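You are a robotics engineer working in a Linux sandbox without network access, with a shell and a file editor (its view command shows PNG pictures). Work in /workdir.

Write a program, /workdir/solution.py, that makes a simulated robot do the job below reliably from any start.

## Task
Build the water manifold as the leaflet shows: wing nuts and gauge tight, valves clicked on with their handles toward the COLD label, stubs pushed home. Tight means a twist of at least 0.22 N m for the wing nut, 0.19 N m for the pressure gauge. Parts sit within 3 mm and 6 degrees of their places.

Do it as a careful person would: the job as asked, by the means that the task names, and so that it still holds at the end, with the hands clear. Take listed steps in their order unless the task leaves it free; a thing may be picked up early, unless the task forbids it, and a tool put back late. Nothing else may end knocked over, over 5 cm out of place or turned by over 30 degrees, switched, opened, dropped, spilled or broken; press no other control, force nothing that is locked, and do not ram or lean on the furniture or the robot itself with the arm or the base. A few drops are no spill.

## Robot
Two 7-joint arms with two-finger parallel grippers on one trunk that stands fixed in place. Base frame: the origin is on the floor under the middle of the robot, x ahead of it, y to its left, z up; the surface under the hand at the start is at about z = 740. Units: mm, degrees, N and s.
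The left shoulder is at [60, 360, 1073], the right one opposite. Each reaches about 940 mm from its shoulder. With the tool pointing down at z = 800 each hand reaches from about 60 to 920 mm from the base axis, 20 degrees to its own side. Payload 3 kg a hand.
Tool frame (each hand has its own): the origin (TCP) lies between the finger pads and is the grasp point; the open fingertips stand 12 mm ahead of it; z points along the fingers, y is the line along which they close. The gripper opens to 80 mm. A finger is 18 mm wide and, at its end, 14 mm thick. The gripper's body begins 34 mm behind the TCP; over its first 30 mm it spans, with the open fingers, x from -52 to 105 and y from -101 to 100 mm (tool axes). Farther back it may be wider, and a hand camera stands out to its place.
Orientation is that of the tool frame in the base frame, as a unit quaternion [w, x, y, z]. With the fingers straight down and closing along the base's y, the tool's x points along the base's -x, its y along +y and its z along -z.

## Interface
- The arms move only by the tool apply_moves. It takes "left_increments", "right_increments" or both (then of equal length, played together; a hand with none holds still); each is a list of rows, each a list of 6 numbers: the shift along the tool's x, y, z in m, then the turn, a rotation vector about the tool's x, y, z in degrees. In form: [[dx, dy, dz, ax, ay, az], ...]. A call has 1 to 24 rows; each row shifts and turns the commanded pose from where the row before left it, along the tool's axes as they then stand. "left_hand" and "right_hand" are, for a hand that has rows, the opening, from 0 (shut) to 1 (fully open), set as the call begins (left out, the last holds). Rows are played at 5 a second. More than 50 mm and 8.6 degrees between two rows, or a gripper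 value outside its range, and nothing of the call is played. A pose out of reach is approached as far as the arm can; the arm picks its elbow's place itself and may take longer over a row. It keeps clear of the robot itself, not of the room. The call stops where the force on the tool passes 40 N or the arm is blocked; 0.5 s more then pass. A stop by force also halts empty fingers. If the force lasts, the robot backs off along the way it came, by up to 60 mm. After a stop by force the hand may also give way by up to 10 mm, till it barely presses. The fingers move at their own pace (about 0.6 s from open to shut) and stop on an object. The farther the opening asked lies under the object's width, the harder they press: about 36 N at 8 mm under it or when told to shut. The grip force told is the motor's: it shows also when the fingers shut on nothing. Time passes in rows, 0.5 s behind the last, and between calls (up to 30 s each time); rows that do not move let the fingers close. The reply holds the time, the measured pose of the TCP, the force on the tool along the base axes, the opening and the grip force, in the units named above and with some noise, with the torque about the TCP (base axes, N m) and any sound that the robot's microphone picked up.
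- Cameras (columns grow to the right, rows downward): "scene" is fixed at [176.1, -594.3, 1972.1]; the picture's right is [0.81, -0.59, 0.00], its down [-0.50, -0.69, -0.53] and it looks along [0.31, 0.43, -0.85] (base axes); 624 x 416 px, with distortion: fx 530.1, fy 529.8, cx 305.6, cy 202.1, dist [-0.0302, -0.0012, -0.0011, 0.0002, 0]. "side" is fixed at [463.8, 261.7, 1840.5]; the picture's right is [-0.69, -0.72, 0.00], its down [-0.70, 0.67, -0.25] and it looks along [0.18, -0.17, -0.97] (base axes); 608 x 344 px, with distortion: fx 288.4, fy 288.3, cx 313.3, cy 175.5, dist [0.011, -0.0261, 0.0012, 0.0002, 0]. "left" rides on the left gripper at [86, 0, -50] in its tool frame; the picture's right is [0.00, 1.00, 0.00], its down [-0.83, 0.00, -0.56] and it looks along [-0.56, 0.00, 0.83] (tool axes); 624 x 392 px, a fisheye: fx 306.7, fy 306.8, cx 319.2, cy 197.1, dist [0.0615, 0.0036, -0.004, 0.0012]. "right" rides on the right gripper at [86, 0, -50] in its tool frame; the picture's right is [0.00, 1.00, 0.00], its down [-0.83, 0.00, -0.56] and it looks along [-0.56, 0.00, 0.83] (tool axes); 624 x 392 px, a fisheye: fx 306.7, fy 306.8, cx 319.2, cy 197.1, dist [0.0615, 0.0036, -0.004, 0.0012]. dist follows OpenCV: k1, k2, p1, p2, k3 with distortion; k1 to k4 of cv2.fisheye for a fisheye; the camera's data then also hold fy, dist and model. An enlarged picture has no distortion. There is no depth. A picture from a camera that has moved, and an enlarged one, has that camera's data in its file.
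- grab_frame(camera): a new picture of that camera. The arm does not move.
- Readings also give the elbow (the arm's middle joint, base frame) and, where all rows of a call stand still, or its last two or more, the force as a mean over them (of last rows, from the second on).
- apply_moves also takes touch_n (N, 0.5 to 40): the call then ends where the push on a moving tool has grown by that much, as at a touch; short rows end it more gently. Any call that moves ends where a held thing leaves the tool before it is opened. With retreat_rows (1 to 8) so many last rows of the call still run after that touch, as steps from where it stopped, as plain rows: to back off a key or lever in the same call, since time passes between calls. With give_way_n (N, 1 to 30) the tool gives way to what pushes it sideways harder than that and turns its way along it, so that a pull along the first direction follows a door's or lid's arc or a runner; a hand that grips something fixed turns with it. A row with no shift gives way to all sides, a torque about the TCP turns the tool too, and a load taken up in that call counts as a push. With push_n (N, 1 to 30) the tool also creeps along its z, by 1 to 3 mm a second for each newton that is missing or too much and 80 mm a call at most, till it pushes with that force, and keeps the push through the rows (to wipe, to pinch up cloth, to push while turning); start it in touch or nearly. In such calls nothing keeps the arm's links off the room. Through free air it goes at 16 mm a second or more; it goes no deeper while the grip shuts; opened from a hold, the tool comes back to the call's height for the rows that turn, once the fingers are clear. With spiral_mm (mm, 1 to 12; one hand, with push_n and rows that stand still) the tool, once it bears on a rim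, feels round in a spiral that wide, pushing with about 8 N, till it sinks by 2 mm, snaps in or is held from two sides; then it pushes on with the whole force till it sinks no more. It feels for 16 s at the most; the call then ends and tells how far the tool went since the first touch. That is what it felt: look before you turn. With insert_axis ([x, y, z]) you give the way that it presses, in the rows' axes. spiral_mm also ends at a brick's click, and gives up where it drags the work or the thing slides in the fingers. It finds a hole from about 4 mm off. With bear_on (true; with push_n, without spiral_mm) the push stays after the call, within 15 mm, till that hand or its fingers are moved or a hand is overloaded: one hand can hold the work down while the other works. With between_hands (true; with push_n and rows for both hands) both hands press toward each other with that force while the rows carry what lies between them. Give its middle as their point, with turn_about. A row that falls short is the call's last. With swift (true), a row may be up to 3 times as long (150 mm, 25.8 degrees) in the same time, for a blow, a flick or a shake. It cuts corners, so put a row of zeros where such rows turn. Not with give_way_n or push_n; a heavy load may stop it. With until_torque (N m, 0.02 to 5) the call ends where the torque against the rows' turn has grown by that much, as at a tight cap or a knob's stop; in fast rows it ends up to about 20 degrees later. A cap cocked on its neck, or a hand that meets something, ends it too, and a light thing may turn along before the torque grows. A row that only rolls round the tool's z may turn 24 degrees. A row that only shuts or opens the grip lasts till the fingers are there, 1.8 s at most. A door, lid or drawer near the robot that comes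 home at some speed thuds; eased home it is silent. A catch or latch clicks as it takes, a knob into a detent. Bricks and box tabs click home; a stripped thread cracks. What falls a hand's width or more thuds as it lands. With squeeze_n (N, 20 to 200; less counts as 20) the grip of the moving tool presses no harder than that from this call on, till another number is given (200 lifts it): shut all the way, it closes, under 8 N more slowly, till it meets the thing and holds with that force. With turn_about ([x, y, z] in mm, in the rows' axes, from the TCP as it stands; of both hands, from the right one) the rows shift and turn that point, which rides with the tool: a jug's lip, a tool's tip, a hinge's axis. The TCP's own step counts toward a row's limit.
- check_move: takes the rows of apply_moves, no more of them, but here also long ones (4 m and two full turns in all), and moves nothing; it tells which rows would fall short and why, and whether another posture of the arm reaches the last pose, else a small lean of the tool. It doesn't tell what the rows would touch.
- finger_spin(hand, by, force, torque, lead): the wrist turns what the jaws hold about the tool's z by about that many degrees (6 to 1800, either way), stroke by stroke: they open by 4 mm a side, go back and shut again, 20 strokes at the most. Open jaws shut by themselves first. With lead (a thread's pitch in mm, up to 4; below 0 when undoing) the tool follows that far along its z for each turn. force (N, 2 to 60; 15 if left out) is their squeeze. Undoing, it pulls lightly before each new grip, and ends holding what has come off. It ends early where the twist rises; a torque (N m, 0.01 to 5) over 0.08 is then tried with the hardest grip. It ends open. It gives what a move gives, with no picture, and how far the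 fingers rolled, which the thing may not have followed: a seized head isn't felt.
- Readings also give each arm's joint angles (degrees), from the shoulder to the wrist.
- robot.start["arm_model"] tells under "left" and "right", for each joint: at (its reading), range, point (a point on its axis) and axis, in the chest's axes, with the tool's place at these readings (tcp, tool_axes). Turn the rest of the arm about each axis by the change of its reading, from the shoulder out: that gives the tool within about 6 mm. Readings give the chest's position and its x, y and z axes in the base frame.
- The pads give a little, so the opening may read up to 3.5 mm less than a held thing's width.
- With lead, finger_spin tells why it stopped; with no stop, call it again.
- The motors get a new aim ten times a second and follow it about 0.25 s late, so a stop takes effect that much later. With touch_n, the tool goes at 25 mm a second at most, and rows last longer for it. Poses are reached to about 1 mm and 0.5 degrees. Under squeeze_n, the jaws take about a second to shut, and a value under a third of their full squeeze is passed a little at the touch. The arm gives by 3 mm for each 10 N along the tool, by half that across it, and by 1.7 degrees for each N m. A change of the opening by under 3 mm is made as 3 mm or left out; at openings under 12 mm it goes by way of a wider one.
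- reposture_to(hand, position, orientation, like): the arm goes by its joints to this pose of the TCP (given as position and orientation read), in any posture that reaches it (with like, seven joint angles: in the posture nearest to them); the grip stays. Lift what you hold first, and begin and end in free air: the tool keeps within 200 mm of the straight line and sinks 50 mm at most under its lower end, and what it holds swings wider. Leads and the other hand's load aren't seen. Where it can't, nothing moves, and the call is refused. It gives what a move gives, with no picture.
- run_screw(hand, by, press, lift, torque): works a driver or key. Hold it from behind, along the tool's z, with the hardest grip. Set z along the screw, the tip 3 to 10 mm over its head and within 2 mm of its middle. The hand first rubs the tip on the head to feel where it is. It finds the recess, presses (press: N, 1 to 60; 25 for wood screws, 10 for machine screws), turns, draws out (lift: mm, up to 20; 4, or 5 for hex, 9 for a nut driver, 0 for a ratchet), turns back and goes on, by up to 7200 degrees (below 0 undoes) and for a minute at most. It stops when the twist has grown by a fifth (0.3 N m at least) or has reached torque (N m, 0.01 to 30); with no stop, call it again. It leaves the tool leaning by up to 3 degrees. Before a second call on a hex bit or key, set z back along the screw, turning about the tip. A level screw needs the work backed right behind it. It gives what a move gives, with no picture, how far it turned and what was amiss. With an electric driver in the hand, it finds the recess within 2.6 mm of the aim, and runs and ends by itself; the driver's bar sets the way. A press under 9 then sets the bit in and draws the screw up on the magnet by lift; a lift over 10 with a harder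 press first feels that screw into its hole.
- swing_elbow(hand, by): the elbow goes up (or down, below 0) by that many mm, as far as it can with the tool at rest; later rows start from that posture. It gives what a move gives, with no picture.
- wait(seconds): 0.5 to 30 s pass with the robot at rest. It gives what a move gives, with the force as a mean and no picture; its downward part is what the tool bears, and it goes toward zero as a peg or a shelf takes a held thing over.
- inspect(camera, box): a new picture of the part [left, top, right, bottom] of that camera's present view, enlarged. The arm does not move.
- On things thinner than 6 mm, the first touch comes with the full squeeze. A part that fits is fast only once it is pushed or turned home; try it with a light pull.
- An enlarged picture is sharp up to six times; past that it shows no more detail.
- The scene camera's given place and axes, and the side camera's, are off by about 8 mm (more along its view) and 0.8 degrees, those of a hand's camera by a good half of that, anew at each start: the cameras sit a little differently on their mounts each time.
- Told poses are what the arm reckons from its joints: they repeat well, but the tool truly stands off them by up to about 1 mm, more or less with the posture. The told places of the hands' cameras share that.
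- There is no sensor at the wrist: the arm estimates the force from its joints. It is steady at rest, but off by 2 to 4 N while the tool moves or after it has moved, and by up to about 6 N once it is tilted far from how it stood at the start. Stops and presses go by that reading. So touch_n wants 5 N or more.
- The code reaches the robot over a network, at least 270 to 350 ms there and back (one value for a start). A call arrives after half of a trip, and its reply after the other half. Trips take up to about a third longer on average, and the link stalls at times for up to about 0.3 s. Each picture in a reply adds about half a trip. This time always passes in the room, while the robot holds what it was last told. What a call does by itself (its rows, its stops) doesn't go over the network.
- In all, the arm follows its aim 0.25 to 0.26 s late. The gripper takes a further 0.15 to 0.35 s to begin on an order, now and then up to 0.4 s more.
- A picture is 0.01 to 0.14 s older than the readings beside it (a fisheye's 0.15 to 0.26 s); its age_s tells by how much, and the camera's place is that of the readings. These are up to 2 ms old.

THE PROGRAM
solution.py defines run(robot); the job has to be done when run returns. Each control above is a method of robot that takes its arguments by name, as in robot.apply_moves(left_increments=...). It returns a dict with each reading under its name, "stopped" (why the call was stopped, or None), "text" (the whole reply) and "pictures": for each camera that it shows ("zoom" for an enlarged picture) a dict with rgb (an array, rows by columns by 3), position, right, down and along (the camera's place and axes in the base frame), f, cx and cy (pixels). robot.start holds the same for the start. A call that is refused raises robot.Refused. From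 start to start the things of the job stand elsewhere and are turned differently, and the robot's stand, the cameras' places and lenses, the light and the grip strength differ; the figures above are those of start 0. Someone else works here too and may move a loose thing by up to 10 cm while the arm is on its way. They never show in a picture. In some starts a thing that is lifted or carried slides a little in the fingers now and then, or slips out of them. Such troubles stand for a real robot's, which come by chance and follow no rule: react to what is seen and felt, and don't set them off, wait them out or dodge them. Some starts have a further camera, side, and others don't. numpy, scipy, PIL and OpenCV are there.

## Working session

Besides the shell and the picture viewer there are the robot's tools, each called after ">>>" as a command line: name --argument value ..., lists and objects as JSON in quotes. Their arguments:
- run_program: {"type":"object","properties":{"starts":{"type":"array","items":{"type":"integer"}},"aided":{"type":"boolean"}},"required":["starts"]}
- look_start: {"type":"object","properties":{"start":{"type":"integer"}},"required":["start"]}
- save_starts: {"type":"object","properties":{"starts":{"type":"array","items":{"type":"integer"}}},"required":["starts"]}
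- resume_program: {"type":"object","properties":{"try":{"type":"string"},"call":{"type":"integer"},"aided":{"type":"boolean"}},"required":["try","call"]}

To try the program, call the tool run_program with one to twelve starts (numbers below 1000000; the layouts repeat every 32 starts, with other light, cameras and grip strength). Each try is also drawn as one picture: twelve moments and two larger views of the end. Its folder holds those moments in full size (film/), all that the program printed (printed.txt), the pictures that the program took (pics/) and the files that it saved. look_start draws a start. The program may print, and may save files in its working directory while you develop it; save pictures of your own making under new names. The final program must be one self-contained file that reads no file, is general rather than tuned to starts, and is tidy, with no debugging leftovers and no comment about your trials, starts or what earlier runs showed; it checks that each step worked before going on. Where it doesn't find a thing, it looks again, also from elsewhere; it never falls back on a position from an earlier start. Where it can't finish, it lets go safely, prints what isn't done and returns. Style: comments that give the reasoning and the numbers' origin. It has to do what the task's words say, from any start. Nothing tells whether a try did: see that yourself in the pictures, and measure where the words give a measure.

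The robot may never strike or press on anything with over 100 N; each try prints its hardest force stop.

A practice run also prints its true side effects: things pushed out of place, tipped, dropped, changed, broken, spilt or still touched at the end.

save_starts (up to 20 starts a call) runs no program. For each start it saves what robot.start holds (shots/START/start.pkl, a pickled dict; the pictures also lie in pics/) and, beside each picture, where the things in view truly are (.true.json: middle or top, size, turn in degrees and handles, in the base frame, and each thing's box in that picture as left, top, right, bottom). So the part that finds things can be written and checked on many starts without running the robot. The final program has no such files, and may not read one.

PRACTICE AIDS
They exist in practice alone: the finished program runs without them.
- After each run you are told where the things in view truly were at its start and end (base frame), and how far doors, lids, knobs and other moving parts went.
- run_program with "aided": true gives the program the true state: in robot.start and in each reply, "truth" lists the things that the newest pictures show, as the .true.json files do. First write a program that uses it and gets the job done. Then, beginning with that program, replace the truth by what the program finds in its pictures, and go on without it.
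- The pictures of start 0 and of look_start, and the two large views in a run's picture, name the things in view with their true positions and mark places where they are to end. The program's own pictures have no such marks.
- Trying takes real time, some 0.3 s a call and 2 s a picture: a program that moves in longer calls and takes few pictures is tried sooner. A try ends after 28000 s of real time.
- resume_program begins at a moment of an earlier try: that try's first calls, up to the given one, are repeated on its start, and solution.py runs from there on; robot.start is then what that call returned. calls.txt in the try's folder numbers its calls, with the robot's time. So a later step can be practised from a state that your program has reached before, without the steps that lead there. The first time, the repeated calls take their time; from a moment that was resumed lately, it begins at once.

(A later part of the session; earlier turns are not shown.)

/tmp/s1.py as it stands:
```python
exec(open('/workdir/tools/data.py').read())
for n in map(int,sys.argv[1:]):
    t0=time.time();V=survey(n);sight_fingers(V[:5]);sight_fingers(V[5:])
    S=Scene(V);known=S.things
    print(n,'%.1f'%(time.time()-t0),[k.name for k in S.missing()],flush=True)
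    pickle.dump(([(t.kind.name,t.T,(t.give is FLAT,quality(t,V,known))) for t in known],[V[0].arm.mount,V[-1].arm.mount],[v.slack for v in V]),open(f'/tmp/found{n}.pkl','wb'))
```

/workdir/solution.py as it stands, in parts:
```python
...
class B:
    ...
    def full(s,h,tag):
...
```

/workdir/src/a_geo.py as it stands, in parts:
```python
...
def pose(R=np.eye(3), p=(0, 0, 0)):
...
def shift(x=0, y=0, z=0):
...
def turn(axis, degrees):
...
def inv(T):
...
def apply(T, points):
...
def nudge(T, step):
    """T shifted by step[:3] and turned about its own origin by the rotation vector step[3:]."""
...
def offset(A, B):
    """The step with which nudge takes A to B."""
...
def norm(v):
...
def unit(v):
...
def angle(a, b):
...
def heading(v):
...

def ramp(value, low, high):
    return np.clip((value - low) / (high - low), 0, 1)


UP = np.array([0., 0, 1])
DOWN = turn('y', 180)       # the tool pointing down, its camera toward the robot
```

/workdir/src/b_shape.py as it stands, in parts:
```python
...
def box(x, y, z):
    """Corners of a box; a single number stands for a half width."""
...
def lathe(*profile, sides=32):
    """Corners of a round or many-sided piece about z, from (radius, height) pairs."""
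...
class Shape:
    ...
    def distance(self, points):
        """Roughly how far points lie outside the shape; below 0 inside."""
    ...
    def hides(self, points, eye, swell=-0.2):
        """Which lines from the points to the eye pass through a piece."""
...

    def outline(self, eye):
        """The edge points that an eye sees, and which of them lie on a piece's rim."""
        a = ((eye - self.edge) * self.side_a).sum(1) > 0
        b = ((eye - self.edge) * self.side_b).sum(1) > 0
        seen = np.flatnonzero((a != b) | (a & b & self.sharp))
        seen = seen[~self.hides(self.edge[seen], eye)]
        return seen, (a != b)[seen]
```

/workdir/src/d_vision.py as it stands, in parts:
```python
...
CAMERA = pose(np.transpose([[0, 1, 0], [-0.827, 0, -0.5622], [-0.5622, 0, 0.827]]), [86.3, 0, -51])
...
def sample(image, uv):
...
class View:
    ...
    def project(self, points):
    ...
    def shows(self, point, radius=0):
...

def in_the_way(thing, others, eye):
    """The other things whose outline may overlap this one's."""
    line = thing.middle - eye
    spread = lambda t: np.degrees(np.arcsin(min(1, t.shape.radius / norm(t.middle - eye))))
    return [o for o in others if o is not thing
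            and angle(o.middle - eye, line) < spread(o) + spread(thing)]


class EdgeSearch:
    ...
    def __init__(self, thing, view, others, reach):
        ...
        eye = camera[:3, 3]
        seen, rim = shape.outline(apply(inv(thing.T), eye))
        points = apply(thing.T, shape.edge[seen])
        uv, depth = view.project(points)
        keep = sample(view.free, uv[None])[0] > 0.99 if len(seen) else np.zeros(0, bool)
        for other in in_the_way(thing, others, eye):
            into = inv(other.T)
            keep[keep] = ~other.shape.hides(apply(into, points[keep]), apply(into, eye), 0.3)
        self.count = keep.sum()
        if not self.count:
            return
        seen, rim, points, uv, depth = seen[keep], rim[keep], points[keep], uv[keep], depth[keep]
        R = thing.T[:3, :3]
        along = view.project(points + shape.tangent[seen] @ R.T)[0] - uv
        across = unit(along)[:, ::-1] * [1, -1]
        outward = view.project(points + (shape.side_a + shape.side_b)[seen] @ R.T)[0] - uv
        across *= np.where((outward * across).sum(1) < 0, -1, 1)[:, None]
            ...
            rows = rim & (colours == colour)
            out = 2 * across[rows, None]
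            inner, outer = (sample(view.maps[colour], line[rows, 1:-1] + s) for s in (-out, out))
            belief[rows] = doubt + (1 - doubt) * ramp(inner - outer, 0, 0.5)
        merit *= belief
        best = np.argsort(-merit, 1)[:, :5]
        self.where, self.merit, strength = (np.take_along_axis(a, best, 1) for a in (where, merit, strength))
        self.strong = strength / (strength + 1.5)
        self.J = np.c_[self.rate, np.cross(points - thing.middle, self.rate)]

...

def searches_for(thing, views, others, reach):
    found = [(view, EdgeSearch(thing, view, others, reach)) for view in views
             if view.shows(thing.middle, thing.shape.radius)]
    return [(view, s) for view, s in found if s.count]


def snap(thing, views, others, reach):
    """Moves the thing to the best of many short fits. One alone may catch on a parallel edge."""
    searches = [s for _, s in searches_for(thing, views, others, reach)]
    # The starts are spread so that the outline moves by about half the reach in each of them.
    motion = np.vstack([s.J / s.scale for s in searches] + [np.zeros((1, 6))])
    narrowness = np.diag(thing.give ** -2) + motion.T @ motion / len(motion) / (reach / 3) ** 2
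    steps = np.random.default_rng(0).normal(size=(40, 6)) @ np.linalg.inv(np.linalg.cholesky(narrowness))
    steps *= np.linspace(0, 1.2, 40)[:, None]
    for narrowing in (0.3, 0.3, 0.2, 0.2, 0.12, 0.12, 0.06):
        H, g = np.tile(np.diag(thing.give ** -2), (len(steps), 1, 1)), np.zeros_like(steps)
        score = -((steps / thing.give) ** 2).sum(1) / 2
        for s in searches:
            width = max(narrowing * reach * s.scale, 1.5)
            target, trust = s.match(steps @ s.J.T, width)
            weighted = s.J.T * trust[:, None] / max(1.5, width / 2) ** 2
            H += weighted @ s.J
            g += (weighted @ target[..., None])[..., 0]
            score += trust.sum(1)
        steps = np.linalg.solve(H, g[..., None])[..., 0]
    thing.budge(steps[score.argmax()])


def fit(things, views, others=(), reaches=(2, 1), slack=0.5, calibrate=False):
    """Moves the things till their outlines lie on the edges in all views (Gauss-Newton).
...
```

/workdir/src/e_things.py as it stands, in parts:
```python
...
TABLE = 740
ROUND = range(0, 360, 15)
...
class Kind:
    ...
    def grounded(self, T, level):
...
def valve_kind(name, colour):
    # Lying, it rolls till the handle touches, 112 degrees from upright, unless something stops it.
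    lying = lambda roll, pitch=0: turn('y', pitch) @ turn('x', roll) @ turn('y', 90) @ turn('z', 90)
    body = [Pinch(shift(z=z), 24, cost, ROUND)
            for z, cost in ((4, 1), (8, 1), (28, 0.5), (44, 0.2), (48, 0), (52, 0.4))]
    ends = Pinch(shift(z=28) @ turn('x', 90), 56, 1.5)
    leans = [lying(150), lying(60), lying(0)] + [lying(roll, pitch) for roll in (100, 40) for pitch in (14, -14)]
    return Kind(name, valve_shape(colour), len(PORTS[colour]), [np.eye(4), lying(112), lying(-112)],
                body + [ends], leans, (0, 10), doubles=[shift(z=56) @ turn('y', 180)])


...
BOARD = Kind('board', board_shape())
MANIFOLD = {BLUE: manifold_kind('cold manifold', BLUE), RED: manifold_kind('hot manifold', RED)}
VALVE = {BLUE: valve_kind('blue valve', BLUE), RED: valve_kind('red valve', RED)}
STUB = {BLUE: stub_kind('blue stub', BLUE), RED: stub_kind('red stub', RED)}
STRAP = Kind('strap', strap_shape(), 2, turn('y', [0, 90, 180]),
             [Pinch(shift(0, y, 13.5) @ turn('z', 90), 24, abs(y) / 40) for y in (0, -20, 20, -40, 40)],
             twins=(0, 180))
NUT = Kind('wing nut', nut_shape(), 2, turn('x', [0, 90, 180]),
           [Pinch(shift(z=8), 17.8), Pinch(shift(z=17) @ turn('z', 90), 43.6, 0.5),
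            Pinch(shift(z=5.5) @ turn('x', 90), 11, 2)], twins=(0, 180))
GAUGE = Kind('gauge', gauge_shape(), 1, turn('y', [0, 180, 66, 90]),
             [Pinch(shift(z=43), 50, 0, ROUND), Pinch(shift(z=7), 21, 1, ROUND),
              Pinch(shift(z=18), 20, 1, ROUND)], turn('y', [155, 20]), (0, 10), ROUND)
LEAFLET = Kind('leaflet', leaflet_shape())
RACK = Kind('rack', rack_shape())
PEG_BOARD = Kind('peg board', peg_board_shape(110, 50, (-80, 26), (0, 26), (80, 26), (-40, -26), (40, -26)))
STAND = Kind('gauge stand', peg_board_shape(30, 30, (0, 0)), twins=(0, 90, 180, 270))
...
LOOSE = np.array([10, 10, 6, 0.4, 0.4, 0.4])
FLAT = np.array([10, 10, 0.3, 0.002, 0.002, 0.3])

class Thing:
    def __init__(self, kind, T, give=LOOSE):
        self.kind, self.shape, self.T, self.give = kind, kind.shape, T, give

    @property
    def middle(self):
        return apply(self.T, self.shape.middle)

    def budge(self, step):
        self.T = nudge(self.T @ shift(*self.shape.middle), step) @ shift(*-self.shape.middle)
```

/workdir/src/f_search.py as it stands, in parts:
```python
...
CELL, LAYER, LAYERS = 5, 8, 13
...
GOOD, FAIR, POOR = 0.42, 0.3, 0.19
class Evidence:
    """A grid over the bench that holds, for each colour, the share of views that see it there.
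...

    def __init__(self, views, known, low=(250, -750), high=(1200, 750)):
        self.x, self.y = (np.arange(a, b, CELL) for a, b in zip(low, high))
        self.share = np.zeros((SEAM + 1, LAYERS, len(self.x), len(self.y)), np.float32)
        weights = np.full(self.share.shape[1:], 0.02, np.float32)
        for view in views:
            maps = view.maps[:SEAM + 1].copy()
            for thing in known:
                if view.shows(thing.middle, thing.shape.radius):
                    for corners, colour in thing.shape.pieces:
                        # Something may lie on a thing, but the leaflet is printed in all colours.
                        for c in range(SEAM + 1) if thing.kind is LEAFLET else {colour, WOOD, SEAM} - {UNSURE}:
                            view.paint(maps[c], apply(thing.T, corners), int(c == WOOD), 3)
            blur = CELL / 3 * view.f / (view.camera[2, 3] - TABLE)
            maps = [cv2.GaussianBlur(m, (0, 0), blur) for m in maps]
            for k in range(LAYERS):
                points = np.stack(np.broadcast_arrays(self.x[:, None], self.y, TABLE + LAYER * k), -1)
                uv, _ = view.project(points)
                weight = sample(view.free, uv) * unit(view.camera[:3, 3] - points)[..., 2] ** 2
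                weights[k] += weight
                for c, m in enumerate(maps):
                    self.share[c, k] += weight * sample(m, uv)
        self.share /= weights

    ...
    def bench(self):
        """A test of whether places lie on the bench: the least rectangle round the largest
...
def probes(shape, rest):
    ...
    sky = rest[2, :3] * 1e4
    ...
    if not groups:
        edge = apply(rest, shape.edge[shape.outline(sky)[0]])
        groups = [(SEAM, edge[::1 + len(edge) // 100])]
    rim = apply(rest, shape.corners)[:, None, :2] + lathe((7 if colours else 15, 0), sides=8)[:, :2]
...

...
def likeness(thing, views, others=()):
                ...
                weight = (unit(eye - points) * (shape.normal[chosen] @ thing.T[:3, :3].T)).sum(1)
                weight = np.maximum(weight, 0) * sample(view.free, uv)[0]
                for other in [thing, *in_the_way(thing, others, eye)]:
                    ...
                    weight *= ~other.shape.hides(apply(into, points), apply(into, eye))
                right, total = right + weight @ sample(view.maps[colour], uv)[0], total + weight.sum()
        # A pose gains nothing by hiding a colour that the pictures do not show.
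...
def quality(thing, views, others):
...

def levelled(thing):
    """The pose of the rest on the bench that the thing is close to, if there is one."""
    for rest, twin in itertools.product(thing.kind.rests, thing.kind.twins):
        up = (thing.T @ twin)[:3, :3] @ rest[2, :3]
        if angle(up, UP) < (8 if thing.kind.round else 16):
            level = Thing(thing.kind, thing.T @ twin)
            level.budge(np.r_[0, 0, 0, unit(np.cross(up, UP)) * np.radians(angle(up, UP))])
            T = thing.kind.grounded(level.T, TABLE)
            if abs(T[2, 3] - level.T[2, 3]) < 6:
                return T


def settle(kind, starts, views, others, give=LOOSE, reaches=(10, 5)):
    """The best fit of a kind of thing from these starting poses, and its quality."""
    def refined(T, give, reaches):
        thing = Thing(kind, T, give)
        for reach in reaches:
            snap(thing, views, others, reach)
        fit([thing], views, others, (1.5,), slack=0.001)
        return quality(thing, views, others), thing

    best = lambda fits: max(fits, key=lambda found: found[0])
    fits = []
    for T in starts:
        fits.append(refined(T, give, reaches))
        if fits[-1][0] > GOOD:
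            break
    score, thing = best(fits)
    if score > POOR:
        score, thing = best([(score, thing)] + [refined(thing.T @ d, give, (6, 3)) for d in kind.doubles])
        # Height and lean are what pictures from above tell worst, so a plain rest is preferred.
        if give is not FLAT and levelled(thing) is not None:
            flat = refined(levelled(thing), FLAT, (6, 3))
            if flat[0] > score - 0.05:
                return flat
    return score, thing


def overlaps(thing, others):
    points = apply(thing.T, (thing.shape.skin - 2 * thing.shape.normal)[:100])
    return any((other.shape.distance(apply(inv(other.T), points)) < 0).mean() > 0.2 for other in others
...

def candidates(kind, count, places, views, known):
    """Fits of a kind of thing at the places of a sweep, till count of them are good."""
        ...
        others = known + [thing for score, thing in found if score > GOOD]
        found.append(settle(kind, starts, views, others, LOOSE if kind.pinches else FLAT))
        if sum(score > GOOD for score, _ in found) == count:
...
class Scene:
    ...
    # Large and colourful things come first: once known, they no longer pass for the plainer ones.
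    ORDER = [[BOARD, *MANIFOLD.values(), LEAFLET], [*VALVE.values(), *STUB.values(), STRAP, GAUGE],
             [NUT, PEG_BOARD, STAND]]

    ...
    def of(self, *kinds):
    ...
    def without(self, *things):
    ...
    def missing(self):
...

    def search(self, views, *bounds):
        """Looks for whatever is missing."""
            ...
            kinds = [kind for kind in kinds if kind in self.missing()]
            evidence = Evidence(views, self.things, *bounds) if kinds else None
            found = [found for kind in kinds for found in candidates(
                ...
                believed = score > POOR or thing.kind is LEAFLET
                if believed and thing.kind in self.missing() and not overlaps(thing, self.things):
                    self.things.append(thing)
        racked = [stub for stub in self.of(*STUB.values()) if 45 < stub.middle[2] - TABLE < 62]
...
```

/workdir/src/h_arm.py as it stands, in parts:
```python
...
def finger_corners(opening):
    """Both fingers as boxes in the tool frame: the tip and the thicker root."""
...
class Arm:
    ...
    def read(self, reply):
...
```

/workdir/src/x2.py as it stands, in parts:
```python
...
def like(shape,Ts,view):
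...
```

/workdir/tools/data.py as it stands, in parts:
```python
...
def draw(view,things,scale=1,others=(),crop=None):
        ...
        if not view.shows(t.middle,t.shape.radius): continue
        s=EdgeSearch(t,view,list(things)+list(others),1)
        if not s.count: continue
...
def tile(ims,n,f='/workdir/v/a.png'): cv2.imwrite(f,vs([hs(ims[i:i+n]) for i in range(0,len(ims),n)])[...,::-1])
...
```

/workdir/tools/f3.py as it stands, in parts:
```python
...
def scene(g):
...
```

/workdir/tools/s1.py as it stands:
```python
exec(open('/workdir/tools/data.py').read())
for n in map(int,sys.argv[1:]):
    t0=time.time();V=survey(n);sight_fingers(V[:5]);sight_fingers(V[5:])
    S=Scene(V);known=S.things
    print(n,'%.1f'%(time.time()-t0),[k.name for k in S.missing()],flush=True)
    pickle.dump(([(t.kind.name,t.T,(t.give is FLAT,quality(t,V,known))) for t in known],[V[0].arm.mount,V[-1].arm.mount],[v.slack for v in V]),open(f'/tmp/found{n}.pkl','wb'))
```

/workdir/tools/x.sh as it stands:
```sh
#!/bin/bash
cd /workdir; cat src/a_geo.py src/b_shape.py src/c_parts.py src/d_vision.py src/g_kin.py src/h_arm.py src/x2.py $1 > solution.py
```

```bash
cd /workdir; python3 - <<'E'
s=open('src/b_shape.py').read()
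old=s[s.index("    def outline(self, eye):"):]
s=s.replace(old,'''    def outline(self, eye):
        """The edge points that face an eye, and which of them lie on a piece's rim."""
        a = ((eye - self.edge) * self.side_a).sum(1) > 0
        b = ((eye - self.edge) * self.side_b).sum(1) > 0
        facing = np.flatnonzero((a != b) | (a & b & self.sharp))
        return facing, (a != b)[facing]
''')
open('src/b_shape.py','w').write(s)

s=open('src/d_vision.py').read()
old=s[s.index("def in_the_way("):s.index("        self.count = keep.sum()")]
s=s.replace(old,'''def in_sight(points, thing, view, others):
    """Which points of a thing are in the picture, hidden by no finger, no other thing and not by itself."""
    eye = view.camera[:3, 3]
    spread = lambda t: np.degrees(np.arcsin(min(1, t.shape.radius / norm(t.middle - eye))))
    seen = sample(view.free, view.project(points)[0][None])[0] > 0.99
    for other in dict.fromkeys([thing, *others]):
        if angle(other.middle - eye, thing.middle - eye) < spread(other) + spread(thing):
            into, swell = inv(other.T), -0.2 if other is thing else 0.3
            seen[seen] = ~other.shape.hides(apply(into, points[seen]), apply(into, eye), swell)
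    return seen


class EdgeSearch:
    """The edges of the picture that lie across a thing's outline, within reach mm of it.
    J tells how the outline moves in the picture as the thing shifts, and turns about the pivot."""

    def __init__(self, thing, view, others, reach, pivot):
        shape, camera = thing.shape, view.camera
        seen, rim = shape.outline(apply(inv(thing.T), camera[:3, 3]))
        points = apply(thing.T, shape.edge[seen])
        uv, depth = view.project(points)
        keep = in_sight(points, thing, view, others) if len(seen) else np.zeros(0, bool)
''')
s=s.replace("np.cross(points - thing.middle, self.rate)]","np.cross(points - pivot, self.rate)]")
old=s[s.index("def searches_for("):s.index("def snap(")]
s=s.replace(old,'''def searches_for(thing, views, others, reach):
    parts = [thing, *thing.riders]
    found = [(view, EdgeSearch(part, view, [*parts, *others], reach, thing.middle))
             for part in parts for view in views if view.shows(part.middle, part.shape.radius)]
    return [(view, s) for view, s in found if s.count]


''')
open('src/d_vision.py','w').write(s)

s=open('src/e_things.py').read()
old=s[s.index("class Thing:"):]
s=s.replace(old,'''class Thing:
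    def __init__(self, kind, T, give=LOOSE):
        self.kind, self.shape, self.T, self.give = kind, kind.shape, T, give
        self.riders = []        # the things fitted to it, which move with it

    @property
    def middle(self):
        return apply(self.T, self.shape.middle)

    def put(self, T):
        move = T @ inv(self.T)
        for rider in self.riders:
            rider.T = move @ rider.T
        self.T = T

    def budge(self, step):
        self.put(nudge(self.T @ shift(*self.shape.middle), step) @ shift(*-self.shape.middle))

    def copy(self, T, give):
        twin = Thing(self.kind, self.T, give)
        twin.riders = [Thing(rider.kind, rider.T) for rider in self.riders]
        twin.put(T)
        return twin
''')
s=s.replace("((4, 1), (8, 1), (28, 0.5), (44, 0.2), (48, 0), (52, 0.4))","((3, 1), (8, 1), (28, 0.5), (48, 0), (52, 0.3), (55, 0.7))")
open('src/e_things.py','w').write(s)

s=open('src/f_search.py').read()
s=s.replace("""        edge = apply(rest, shape.edge[shape.outline(sky)[0]])
""","""        edge = shape.edge[shape.outline(sky)[0]]
        edge = apply(rest, edge[~shape.hides(edge, sky)])
""")
old=s[s.index("                weight = np.maximum(weight, 0) * sample(view.free"):s.index("                right, total = right +")]
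s=s.replace(old,"""                weight = np.maximum(weight, 0) * in_sight(points, thing, view, [*thing.riders, *others])
""")
old=s[s.index("def levelled("):s.index("def overlaps(")]
s=s.replace(old,'''def levelled(thing):
    """The pose of the plain rest that the thing is closest to, if it is close to any."""
    kind = thing.kind
    ups = np.array([(thing.T @ twin)[:3, :3] @ rest[2, :3] for rest in kind.rests for twin in kind.twins])
    up = ups[ups[:, 2].argmax()]
    level = Thing(kind, thing.T)
    level.budge(np.r_[0, 0, 0, unit(np.cross(up, UP)) * np.radians(angle(up, UP))])
    T = min((kind.grounded(level.T, TABLE + lift) for lift in kind.lifts),
            key=lambda T: abs(T[2, 3] - level.T[2, 3]))
    if angle(up, UP) < (12 if kind.round else 40) and abs(T[2, 3] - level.T[2, 3]) < 8:
        return T


def gap_to(thing, others, inset=0):
    """How far points on or under the thing's skin are from the nearest of the others."""
    points = apply(thing.T, (thing.shape.skin - inset * thing.shape.normal)[:300])
    return np.min([np.full(len(points), 50)] + [
        other.shape.distance(apply(inv(other.T), points)) for other in others
        if norm(other.middle - thing.middle) < other.shape.radius + thing.shape.radius + 10], 0)


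def refined(thing, views, others, reaches):
    for reach in reaches:
        snap(thing, views, others, reach)
    fit([thing], views, others, (1.5,), slack=0.001)
    return quality(thing, views, others), thing


def best_of(fits):
    return max(fits, key=lambda found: found[0])


def settle(like, starts, views, others):
    """The quality of the best fit from these starting poses, and a copy of the thing at that fit."""
    give = LOOSE if like.kind.pinches else FLAT
    fits = []
    for T in starts:
        fits.append(refined(like.copy(T, give), views, others, (10, 5)))
        if fits[-1][0] > GOOD:
            break
    score, thing = best_of(fits)
    if score < POOR or give is FLAT:
        return score, thing
    score, thing = best_of([(score, thing)] + [refined(like.copy(thing.T @ double, give), views, others, (6, 3))
                                               for double in like.kind.doubles])
    # Height and lean are what pictures from above tell worst, so a plain rest is preferred,
    # the more so with nothing near to lean on.
    if levelled(thing) is not None:
        flat = refined(like.copy(levelled(thing), FLAT), views, others, (6, 3))
        if flat[0] > score - (0.04 if gap_to(thing, others).min() < 4 else 0.15):
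            return flat
    return score, thing


''')
old=s[s.index("def overlaps("):s.index("def candidates(")]
s=s.replace(old,"")
s=s.replace("found.append(settle(kind, starts, views, others, LOOSE if kind.pinches else FLAT))","found.append(settle(Thing(kind, starts[0]), starts, views, others))")
s=s.replace("""                if believed and thing.kind in self.missing() and not overlaps(thing, self.things):
""","""                apart = (gap_to(thing, self.without(*self.of(RACK)), 2) < 0).mean() < 0.2
                if believed and apart and thing.kind in self.missing():
""")
s=s.replace("""    ORDER = [[BOARD, *MANIFOLD.values(), LEAFLET], [*VALVE.values(), *STUB.values(), STRAP, GAUGE],
             [NUT, PEG_BOARD, STAND]]""","""    ORDER = [[BOARD, *MANIFOLD.values(), LEAFLET], [PEG_BOARD, STAND, *STUB.values()],
             [*VALVE.values(), STRAP, GAUGE], [NUT]]""")
s=s.replace("def search(self, views, *bounds):","def search(self, views):").replace("Evidence(views, self.things, *bounds)","Evidence(views, self.things)")
s=s.replace("""    def __init__(self, views, known, low=(250, -750), high=(1200, 750)):
        self.x, self.y = (np.arange(a, b, CELL) for a, b in zip(low, high))
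""","""    x, y = np.arange(250, 1200, CELL), np.arange(-750, 750, CELL)

    def __init__(self, views, known):
""")
open('src/f_search.py','w').write(s)
s=open('tools/data.py').read()
s=s.replace("list(things)+list(others),1)","list(things)+list(others),1,t.middle)")
open('tools/data.py','w').write(s)
E
(tools/all.sh tools/s1.py > /dev/null 2>&1 &)
cat > src/g_kin.py <<'E'


# ---------------------------------------------------------------------------------------------
# Reach
# ---------------------------------------------------------------------------------------------

def roll_of(T):
    """The turn about the vertical that, with the least possible lean added, gives a tool's pose."""
    R = T[..., :3, :3] @ DOWN[:3, :3].T
    return np.degrees(np.arctan2(R[..., 1, 0] - R[..., 0, 1], R[..., 0, 0] + R[..., 1, 1]))


def lean_of(T):
    return angle(T[..., :3, 2], -UP)


class Chain:
    """Forward and inverse kinematics of one arm, for many postures at once."""

    def __init__(self, start, hand):
        model = start['arm_model'][hand]
        chest = pose(np.array(start['chest axes'], float).T, start['chest position'])
        self.side = 1 if hand == 'left' else -1
        self.at = np.radians(model['at'])
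        self.lo, self.hi = np.radians(model['range']).T
        self.point = apply(chest, np.array(model['point'], float))
        self.axis = unit(np.array(model['axis'], float) @ chest[:3, :3].T)
        axes = Rot.from_matrix(np.array(model['tool_axes'], float).T).as_matrix()
        self.tool = chest @ pose(axes, model['tcp'])
        self.cross = np.array([np.cross(np.eye(3), a) for a in self.axis])

    def forward(self, q):
        """Tool poses, and each joint's point and axis, for the postures q (n x 7)."""
        R, p = np.tile(np.eye(3), (len(q), 1, 1)), np.zeros((len(q), 3))
        points, axes = [], []
        for k, cross in enumerate(self.cross):
            points.append(p + R @ self.point[k])
            axes.append(R @ self.axis[k])
            a = (q[:, k] - self.at[k])[:, None, None]
            R = R @ (np.eye(3) + np.sin(a) * cross + (1 - np.cos(a)) * (cross @ cross))
            p = points[-1] - R @ self.point[k]
        return pose(R, p) @ self.tool, np.stack(points, 1), np.stack(axes, 1)

    def stretch(self, tools):
        """How far the wrist is from the shoulder, 719 mm at most. It sits 207 mm behind the TCP
        and 88 mm to the side."""
        x, y, z = np.moveaxis(apply(inv(tools), self.point[0]), -1, 0)
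        return np.hypot(np.hypot(x, y) - 88, z + 207)

    def last_joint(self, tools):
        """Roughly the reading of the last joint with the elbow up, within a turn about mid-range."""
        middle = np.degrees(self.lo[6] + self.hi[6]) / 2
        roll = self.side * (roll_of(tools) - heading(tools[..., :3, 3] - self.point[0]))
        return middle + wrap(roll - middle)

    def solve(self, goals, rounds=30):
        """Postures with the elbow up, by damped least squares; and which goals they reach."""
        azimuth = -self.side * heading(goals[:, :3, 3] - self.point[0])
        q = np.radians(np.stack(np.broadcast_arrays(
            0.7 * azimuth, 15, 0.3 * azimuth, 105, 0, 60, self.last_joint(goals)), 1))
        for _ in range(rounds):
            T, points, axes = self.forward(q)
            error = offset(T, goals) / np.repeat([300, 1], 3)
            reached = norm(error) < 3e-3
            if reached.all():
                break
            J = np.concatenate([np.cross(axes, T[:, None, :3, 3] - points) / 300, axes], 2)
            step = (J @ np.linalg.solve(J.transpose(0, 2, 1) @ J + 1e-3 * np.eye(6), error[:, :, None]))[..., 0]
            q = np.clip(q + step / np.maximum(1, np.abs(step).max(1, keepdims=True) / 0.4), self.lo, self.hi)
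        return q, reached

    def strain(self, tools, relief):
        """How awkward the tool poses are, endless where they cannot be had. The arm picks its own
        elbow, so each joint keeps a reserve."""
        q, reached = self.solve(tools)
        reserve = np.degrees(np.minimum(q - self.lo, self.hi - q)).min(1)
        points = self.forward(q)[1]
        elbow, wrist = points[:, 3], points[:, 4]
        links = np.stack([wrist, points[:, 6], (2 * wrist + elbow) / 3, (wrist + 2 * elbow) / 3], 1)
        # The links are up to 65 mm thick from their axes; the trunk stands about the base's axis.
        clear = (relief.above(links, 70) > 75) & (norm(links[..., :2]).min(1) > 230)
        cost = 2 * ramp(reserve, 40, 15) ** 2 + 3 * ramp(self.stretch(tools), 660, 712) ** 2
        return np.where(reached & clear & (reserve > 15) & (self.stretch(tools) < 712), cost, np.inf)
E
cat >> src/a_geo.py <<'E'
E
python3 - <<'E'
s=open('/workdir/src/a_geo.py').read()
s=s.replace("def ramp(","def wrap(degrees):\n    return (degrees + 180) % 360 - 180\n\n\ndef ramp(")
open('/workdir/src/a_geo.py','w').write(s)
E
cat > src/i_plan.py <<'E'


# ---------------------------------------------------------------------------------------------
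# Room to move. The hand comes to everything from straight above, so a map of heights is enough.
# ---------------------------------------------------------------------------------------------

def lattice(corners, spacing):
    """Points on the faces of a box."""
    low, high = corners.min(0), corners.max(0)
    axes = [np.linspace(a, b, int(np.ceil((b - a) / spacing)) + 1) for a, b in zip(low, high)]
    points = np.array(list(itertools.product(*axes)))
    return points[((points == low) | (points == high)).any(1)]


def finger_points(opening):
    return np.vstack([lattice(corners, 5 if corners[:, 2].max() > 0 else 10)
                      for corners in finger_corners(opening)])


# The gripper's body, its plug, its camera with the stalk, and the last link, as the pictures show them.
BODY = np.vstack([lattice(box(20, 102, (-64, -34)), 20), lattice(box(31, 102, (-100, -64)), 36),
                  lattice(box((-52, -30), 16, (-83, -48)), 20), lattice(box((80, 106), 14, (-78, -49)), 15),
                  lattice(box((30, 80), 10, (-100, -70)), 25), lathe((46, -112), (46, -150), sides=12)])


class Relief:
    """The height of things over the bench on a 2 mm grid."""
    STEP = 2

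    def __init__(self, things):
        corners = np.vstack([apply(thing.T, thing.shape.corners) for thing in things])
        self.low = corners.min(0)[:2] - 130
        size = (corners.max(0)[:2] + 130 - self.low) / self.STEP
        heights = np.full(size.astype(int), TABLE, np.float32)
        for thing in things:
            for hull in thing.shape.hulls:
                self._raise(heights, hull, thing.T)
        self.grown = {0: heights}

    def _raise(self, heights, hull, T):
        corners = apply(T, hull.points)
        (i, j), (k, m) = self.cells(corners.min(0)), self.cells(corners.max(0)) + 1
        x, y = np.meshgrid(np.arange(i, k), np.arange(j, m), indexing='ij')
        planes = np.unique(hull.equations.round(4), axis=0) @ inv(T)
        # Along each vertical, the piece lies under all its upper faces and over all its lower ones.
        room = -(np.stack([x, y], -1) * self.STEP + self.low) @ planes[:, :2].T - planes[:, 3] + 0.3
        bound = room / np.where(np.abs(planes[:, 2]) < 1e-4, 1e-4, planes[:, 2])
        upper = planes[:, 2] > -1e-4
        top, bottom = bound[..., upper].min(-1), bound[..., ~upper].max(-1)
        heights[i:k, j:m] = np.maximum(heights[i:k, j:m], np.where(top >= bottom, top, 0))

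    def cells(self, points):
        return ((points[..., :2] - self.low) / self.STEP).round().astype(int)

    def height(self, points, margin):
        """The greatest height within margin mm of the points."""
        if margin not in self.grown:
            shape = cv2.MORPH_ELLIPSE if margin < 20 else cv2.MORPH_RECT
            disc = cv2.getStructuringElement(shape, (2 * margin // self.STEP + 1,) * 2)
            self.grown[margin] = cv2.dilate(self.grown[0], disc)
        cells = np.clip(self.cells(points), 0, np.array(self.grown[0].shape) - 1)
        return self.grown[margin][cells[..., 0], cells[..., 1]]

    def above(self, points, margin):
        """By how much the lowest of each set of points clears it."""
        return (points[..., 2] - self.height(points, margin)).min(-1)


# ---------------------------------------------------------------------------------------------
# Choosing how to hold a thing, and where to take it
# ---------------------------------------------------------------------------------------------

PLAY = 10       # the fingers open this much wider than what they take


class Holds:
    """Ways to hold one thing: the tool's poses in the thing's frame, the widths and the costs."""

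    def __init__(self, tools, widths, costs):
        self.tools, self.widths, self.costs = tools, widths, costs

    def __getitem__(self, index):
        return Holds(self.tools[index], self.widths[index], self.costs[index])

    def __len__(self):
        return len(self.costs)

    def charged(self, costs):
        """With these costs added, the cheapest first, and without the impossible ones."""
        costs = self.costs + costs
        order = np.argsort(costs, kind='stable')[:np.isfinite(costs).sum()]
        return Holds(self.tools, self.widths, costs)[order]


def finger_room(tools, widths, relief, margin=2):
    room = np.zeros(len(tools))
    for width in set(widths):
        room[widths == width] = relief.above(apply(tools[widths == width], finger_points(width + PLAY)), margin)
    return room


def crowding(tools, widths, relief):
    """The cost of poses for the lack of room about them; endless where the hand would touch."""
    fingers, body = finger_room(tools, widths, relief), relief.above(apply(tools, BODY), 12)
    return np.where((fingers > 0.9) & (body > 6), ramp(body, 25, 6), np.inf)


def holds_on(thing, relief, around):
    """The holds that a thing offers where it lies. The relief has the thing in it, around has not."""
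    tools, widths, costs = [], [], []
    for pinch in thing.kind.pinches:
        frame = thing.T @ pinch.frame
        if pinch.sides is ROUND and abs(frame[2, 2]) < 0.97:
            frame = frame @ turn('z', heading(frame[2, :3]))        # so that one way to close is level
        frames = frame @ turn('z', pinch.sides)
        poses = (frames[np.abs(frames[:, 2, 1]) < 0.5, None] @ turn('y', range(0, 360, 5))).reshape(-1, 4, 4)
        poses = poses[lean_of(poses) < 58]
        tools.append(poses)
        widths += [pinch.width] * len(poses)
        costs += [pinch.cost] * len(poses)
    tools, widths = np.vstack(tools), np.array(widths)
    # To clear what lies below, the hand may stay higher as long as the pads still cover the pinch.
    lift = np.maximum(2 - finger_room(tools, widths, relief), 0)
    covered = (lift * np.abs(tools[:, 2, 0]) < 6.5) & (lift * -tools[:, 2, 2] < 9)
    tools, widths, costs = (shift(z=lift) @ tools)[covered], widths[covered], (costs + lift / 6)[covered]
    near_others = finger_room(tools, widths, around, 6) < 0
    return Holds(inv(thing.T) @ tools, widths, costs).charged(
        crowding(tools, widths, relief) + near_others + (lean_of(tools) / 40) ** 2 + 8 * np.abs(tools[:, 2, 1]))


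class Move:
    """One arm takes a thing with one hold to the pose end, in its seat or else on the bench."""

    def __init__(self, arm, thing, hold, width, end, seat, cost):
        self.arm, self.thing, self.hold, self.width = arm, thing, hold, width
        self.end, self.seat, self.cost = end, seat, cost


class Planner:
    """Plans for one thing, with all else staying as it is."""

    def __init__(self, scene, arms, thing, seat):
        self.scene, self.arms, self.thing, self.seat = scene, arms, thing, seat
        self.others = scene.without(thing)
        self.around = Relief(self.others)
        self.goal = scene.board.T @ seat.place

    def plan(self, stops):
        """The first move of a way into the seat on which the thing is set down so many times."""
        return self._first_move(self.thing, stops)

    def _first_move(self, thing, stops):
        holds = holds_on(thing, Relief([*self.others, thing]), self.around)
        if not stops:
            return next(self.into_seat(thing, holds), None)
        for rest in thing.kind.rests:
            for move in itertools.islice(self.onto_bench(thing, holds, rest), 5):
                sequel = self._first_move(Thing(thing.kind, move.end), stops - 1)
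                if sequel:
                    move.cost += sequel.cost
                    return move

    def into_seat(self, thing, holds):
        tools = self.goal @ holds.tools
        holds = holds.charged(np.where(lean_of(tools) < self.seat.lean, (lean_of(tools) / 30) ** 2, np.inf))
        # A push may make the pads slip, so the fingers want some room below.
        low = shift(z=-self.seat.slip) @ self.goal
        holds = holds.charged(crowding(low @ holds.tools, holds.widths, Relief([Thing(thing.kind, self.goal)])))
        ends = self.goal @ self.seat.turns

        def cost(ends, tools, widths):
            # The camera has to see the place where the part goes in.
            mouth = apply(self.goal, [0, 0, self.seat.depth + 4])
            eyes = apply(shift(z=self.seat.depth + 10) @ tools, CAMERA[:3, 3])
            sight = mouth + np.linspace(0.25, 1, 20)[:, None] * (eyes[:, None] - mouth)
            return (crowding(shift(z=-self.seat.slip) @ tools, widths, self.around)
                    + (finger_room(tools, widths, self.around, 6) < 0) + 2 * (self.around.above(sight, 6) < 0))
        return self.moves(thing, holds, ends, cost, self.seat)

    def onto_bench(self, thing, holds, rest):
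        rest = shift(z=TABLE) @ rest
        tools = rest @ holds.tools
        holds = holds.charged(np.where(lean_of(tools) < 58, (lean_of(tools) / 40) ** 2, np.inf))
        holds = holds.charged(crowding(rest @ holds.tools, holds.widths, Relief([Thing(thing.kind, rest)])))
        ends = (self.spots(thing)[:, None] @ turn('z', range(0, 360, 20)) @ rest).reshape(-1, 4, 4)
        ends = ends[self.around.height(apply(ends, thing.shape.skin[:80]), 30).max(1) <= TABLE]

        def cost(ends, tools, widths):
            travel = norm(ends[:, :2, 3] - self.goal[:2, 3]) + 0.7 * norm(ends[:, :2, 3] - thing.middle[:2])
            # The fingers keep well clear, as it is not known yet how they will come the next time.
            return (crowding(tools, widths, self.around) + travel / 400
                    + (self.around.height(ends[:, :3, 3], 60) > TABLE))
        return self.moves(thing, holds, ends, cost, None)

    def spots(self, thing):
        """Bare places on the bench that lie on the way, well apart from each other."""
        points = np.array(list(itertools.product(range(380, 800, 15), range(-600, 601, 15), [0])), float)
        points = points[self.scene.bench(*points.T[:2], 80) & (self.around.height(points, 50) <= TABLE)]
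        way = norm((points - self.goal[:3, 3])[:, :2]) + 0.7 * norm((points - thing.middle)[:, :2])
        spots = []
        while len(spots) < 10 and np.isfinite(way).any():
            spots.append(points[way.argmin()])
            way[norm(points - spots[-1]) < 70] = np.inf
        return pose(p=np.reshape(spots, (-1, 3)))

    def moves(self, thing, holds, ends, cost_at, seat):
        """Moves to any of the ends, the best first. Reach is slow to work out, so that is done
        in batches and only as far as needed."""
        options = []
        for arm in self.arms:
            picks = thing.T @ holds.tools
            own = holds.charged(np.where(arm.chain.stretch(picks) < 712, 0, np.inf))[:300]
            if len(own) and len(ends):
                picks = thing.T @ own.tools
                own = own.charged(arm.chain.strain(picks, self.around) + arm.way(arm.aim, picks))
                own = own[:max(12, 2000 // len(ends))]
                k, e = (index.ravel() for index in np.indices((len(own), len(ends))))
                tools = ends[e] @ own.tools[k]
                costs = own.costs[k] + arm.way(thing.T @ own.tools[k], tools)
                costs[arm.chain.stretch(tools) > 712] = np.inf
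                order = np.argsort(costs)[:np.isfinite(costs).sum()]
                k, e, tools = k[order], e[order], tools[order]
                costs = costs[order] + cost_at(ends[e], tools, own.widths[k])
                order = np.argsort(costs)[:min(300, np.isfinite(costs).sum())]
                if len(order):
                    costs = costs[order] + arm.chain.strain(tools[order], self.around)
                    options += [Move(arm, thing, own.tools[k[i]], own.widths[k[i]], ends[e[i]], seat, cost)
                                for i, cost in zip(order, costs) if np.isfinite(cost)]
        options.sort(key=lambda move: move.cost)
        while options:
            best = options[0]
            yield best
            options = [move for move in options if norm(offset(move.end, best.end) / np.repeat([150, 1], 3)) > 1]
E
sleep 420; sort -n /tmp/odd.txt /tmp/even.txt | tr '\n' ';'; python3 tools/chk.py
```

```text
0 26.4 [];1 24.4 [];2 28.0 [];3 26.0 [];4 22.7 [];5 23.6 [];6 24.6 [];7 24.8 [];8 23.7 [];9 24.5 [];10 26.9 [];11 24.4 [];12 25.7 [];13 25.2 [];14 26.6 [];15 24.0 [];16 25.3 [];17 25.5 [];18 26.4 [];19 23.2 [];20 24.9 [];21 28.1 [];22 28.6 [];23 25.5 [];24 23.7 [];25 24.3 [];26 25.9 [];27 26.2 [];28 25.3 [];29 23.9 [];31 23.1 [];0 22 red valve q0.36 d4 tilt90/92 dy0
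1 22 blue valve q0.34 d4 tilt90/92 dy0; blue valve q0.31 d4 tilt90/92 dy0
2 22 blue valve q0.37 d4 tilt90/92 dy0; red valve q0.36 d4 tilt90/92 dy0; blue valve q0.34 d3 tilt90/92 dy0
3 22 red valve q0.33 d4 tilt90/92 dy0; blue valve q0.32 d4 tilt90/92 dy0
4 22 
5 22 blue valve q0.37 d4 tilt90/92 dy0
6 22 red valve q0.40 d4 tilt90/92 dy0; red valve q0.34 d4 tilt90/92 dy0
7 22 blue valve q0.34 d4 tilt90/92 dy0
8 22 
9 22 blue valve q0.33 d5 tilt90/92 dy0; blue valve q0.31 d4 tilt90/92 dy0
10 22 red valve q0.35 d4 tilt90/92 dy0
11 22 blue valve q0.37 d3 tilt92/92 dy0
12 22 blue valve q0.36 d4 tilt90/92 dy0; blue valve q0.32 d4 tilt90/92 dy0
13 22 red valve q0.43 d4 tilt90/92 dy0; blue valve q0.36 d4 tilt90/92 dy0
14 22 blue valve q0.31 d4 tilt90/92 dy0
15 22 red valve q0.38 d4 tilt90/92 dy0; blue valve q0.33 d4 tilt90/92 dy0; red valve q0.33 d4 tilt90/92 dy0
16 22 red valve q0.36 d4 tilt90/92 dy0; blue valve q0.35 d4 tilt90/92 dy0; red valve q0.31 d4 tilt90/92 dy0
17 22 red valve q0.36 d5 tilt90/92 dy0; blue valve q0.34 d4 tilt90/92 dy0
18 22 blue valve q0.45 d3 tilt90/91 dy0; red valve q0.40 d3 tilt90/91 dy0; blue valve q0.41 d3 tilt92/92 dy0; red valve q0.34 d5 tilt90/92 dy0; blue valve q0.23 d5 tilt90/92 dy0
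19 22 red valve q0.37 d4 tilt90/92 dy0
20 22 
21 22 red valve q0.33 d4 tilt90/92 dy0; blue valve q0.32 d7 tilt91/90 dy0
22 22 red valve q0.45 d5 tilt90/92 dy0
23 22 red valve q0.36 d4 tilt90/92 dy0
24 22 red valve q0.36 d4 tilt90/92 dy0; blue valve q0.33 d4 tilt90/92 dy0
25 22 blue valve q0.34; blue valve q0.31 d3 tilt90/92 dy0; red valve q0.31 d4 tilt90/92 dy0
26 22 blue valve q0.34 d5 tilt90/92 dy0; blue valve q0.32 d4 tilt90/92 dy0
27 22 red valve q0.35 d4 tilt90/92 dy0; blue valve q0.35 d4 tilt90/92 dy0; blue valve q0.31 d4 tilt90/92 dy0
28 22 blue valve q0.31 d5 tilt90/92 dy0
29 22 red valve q0.32 d4 tilt90/92 dy0
30 22 strap q0.64 d3 tilt0/0 dy0
31 22 
```

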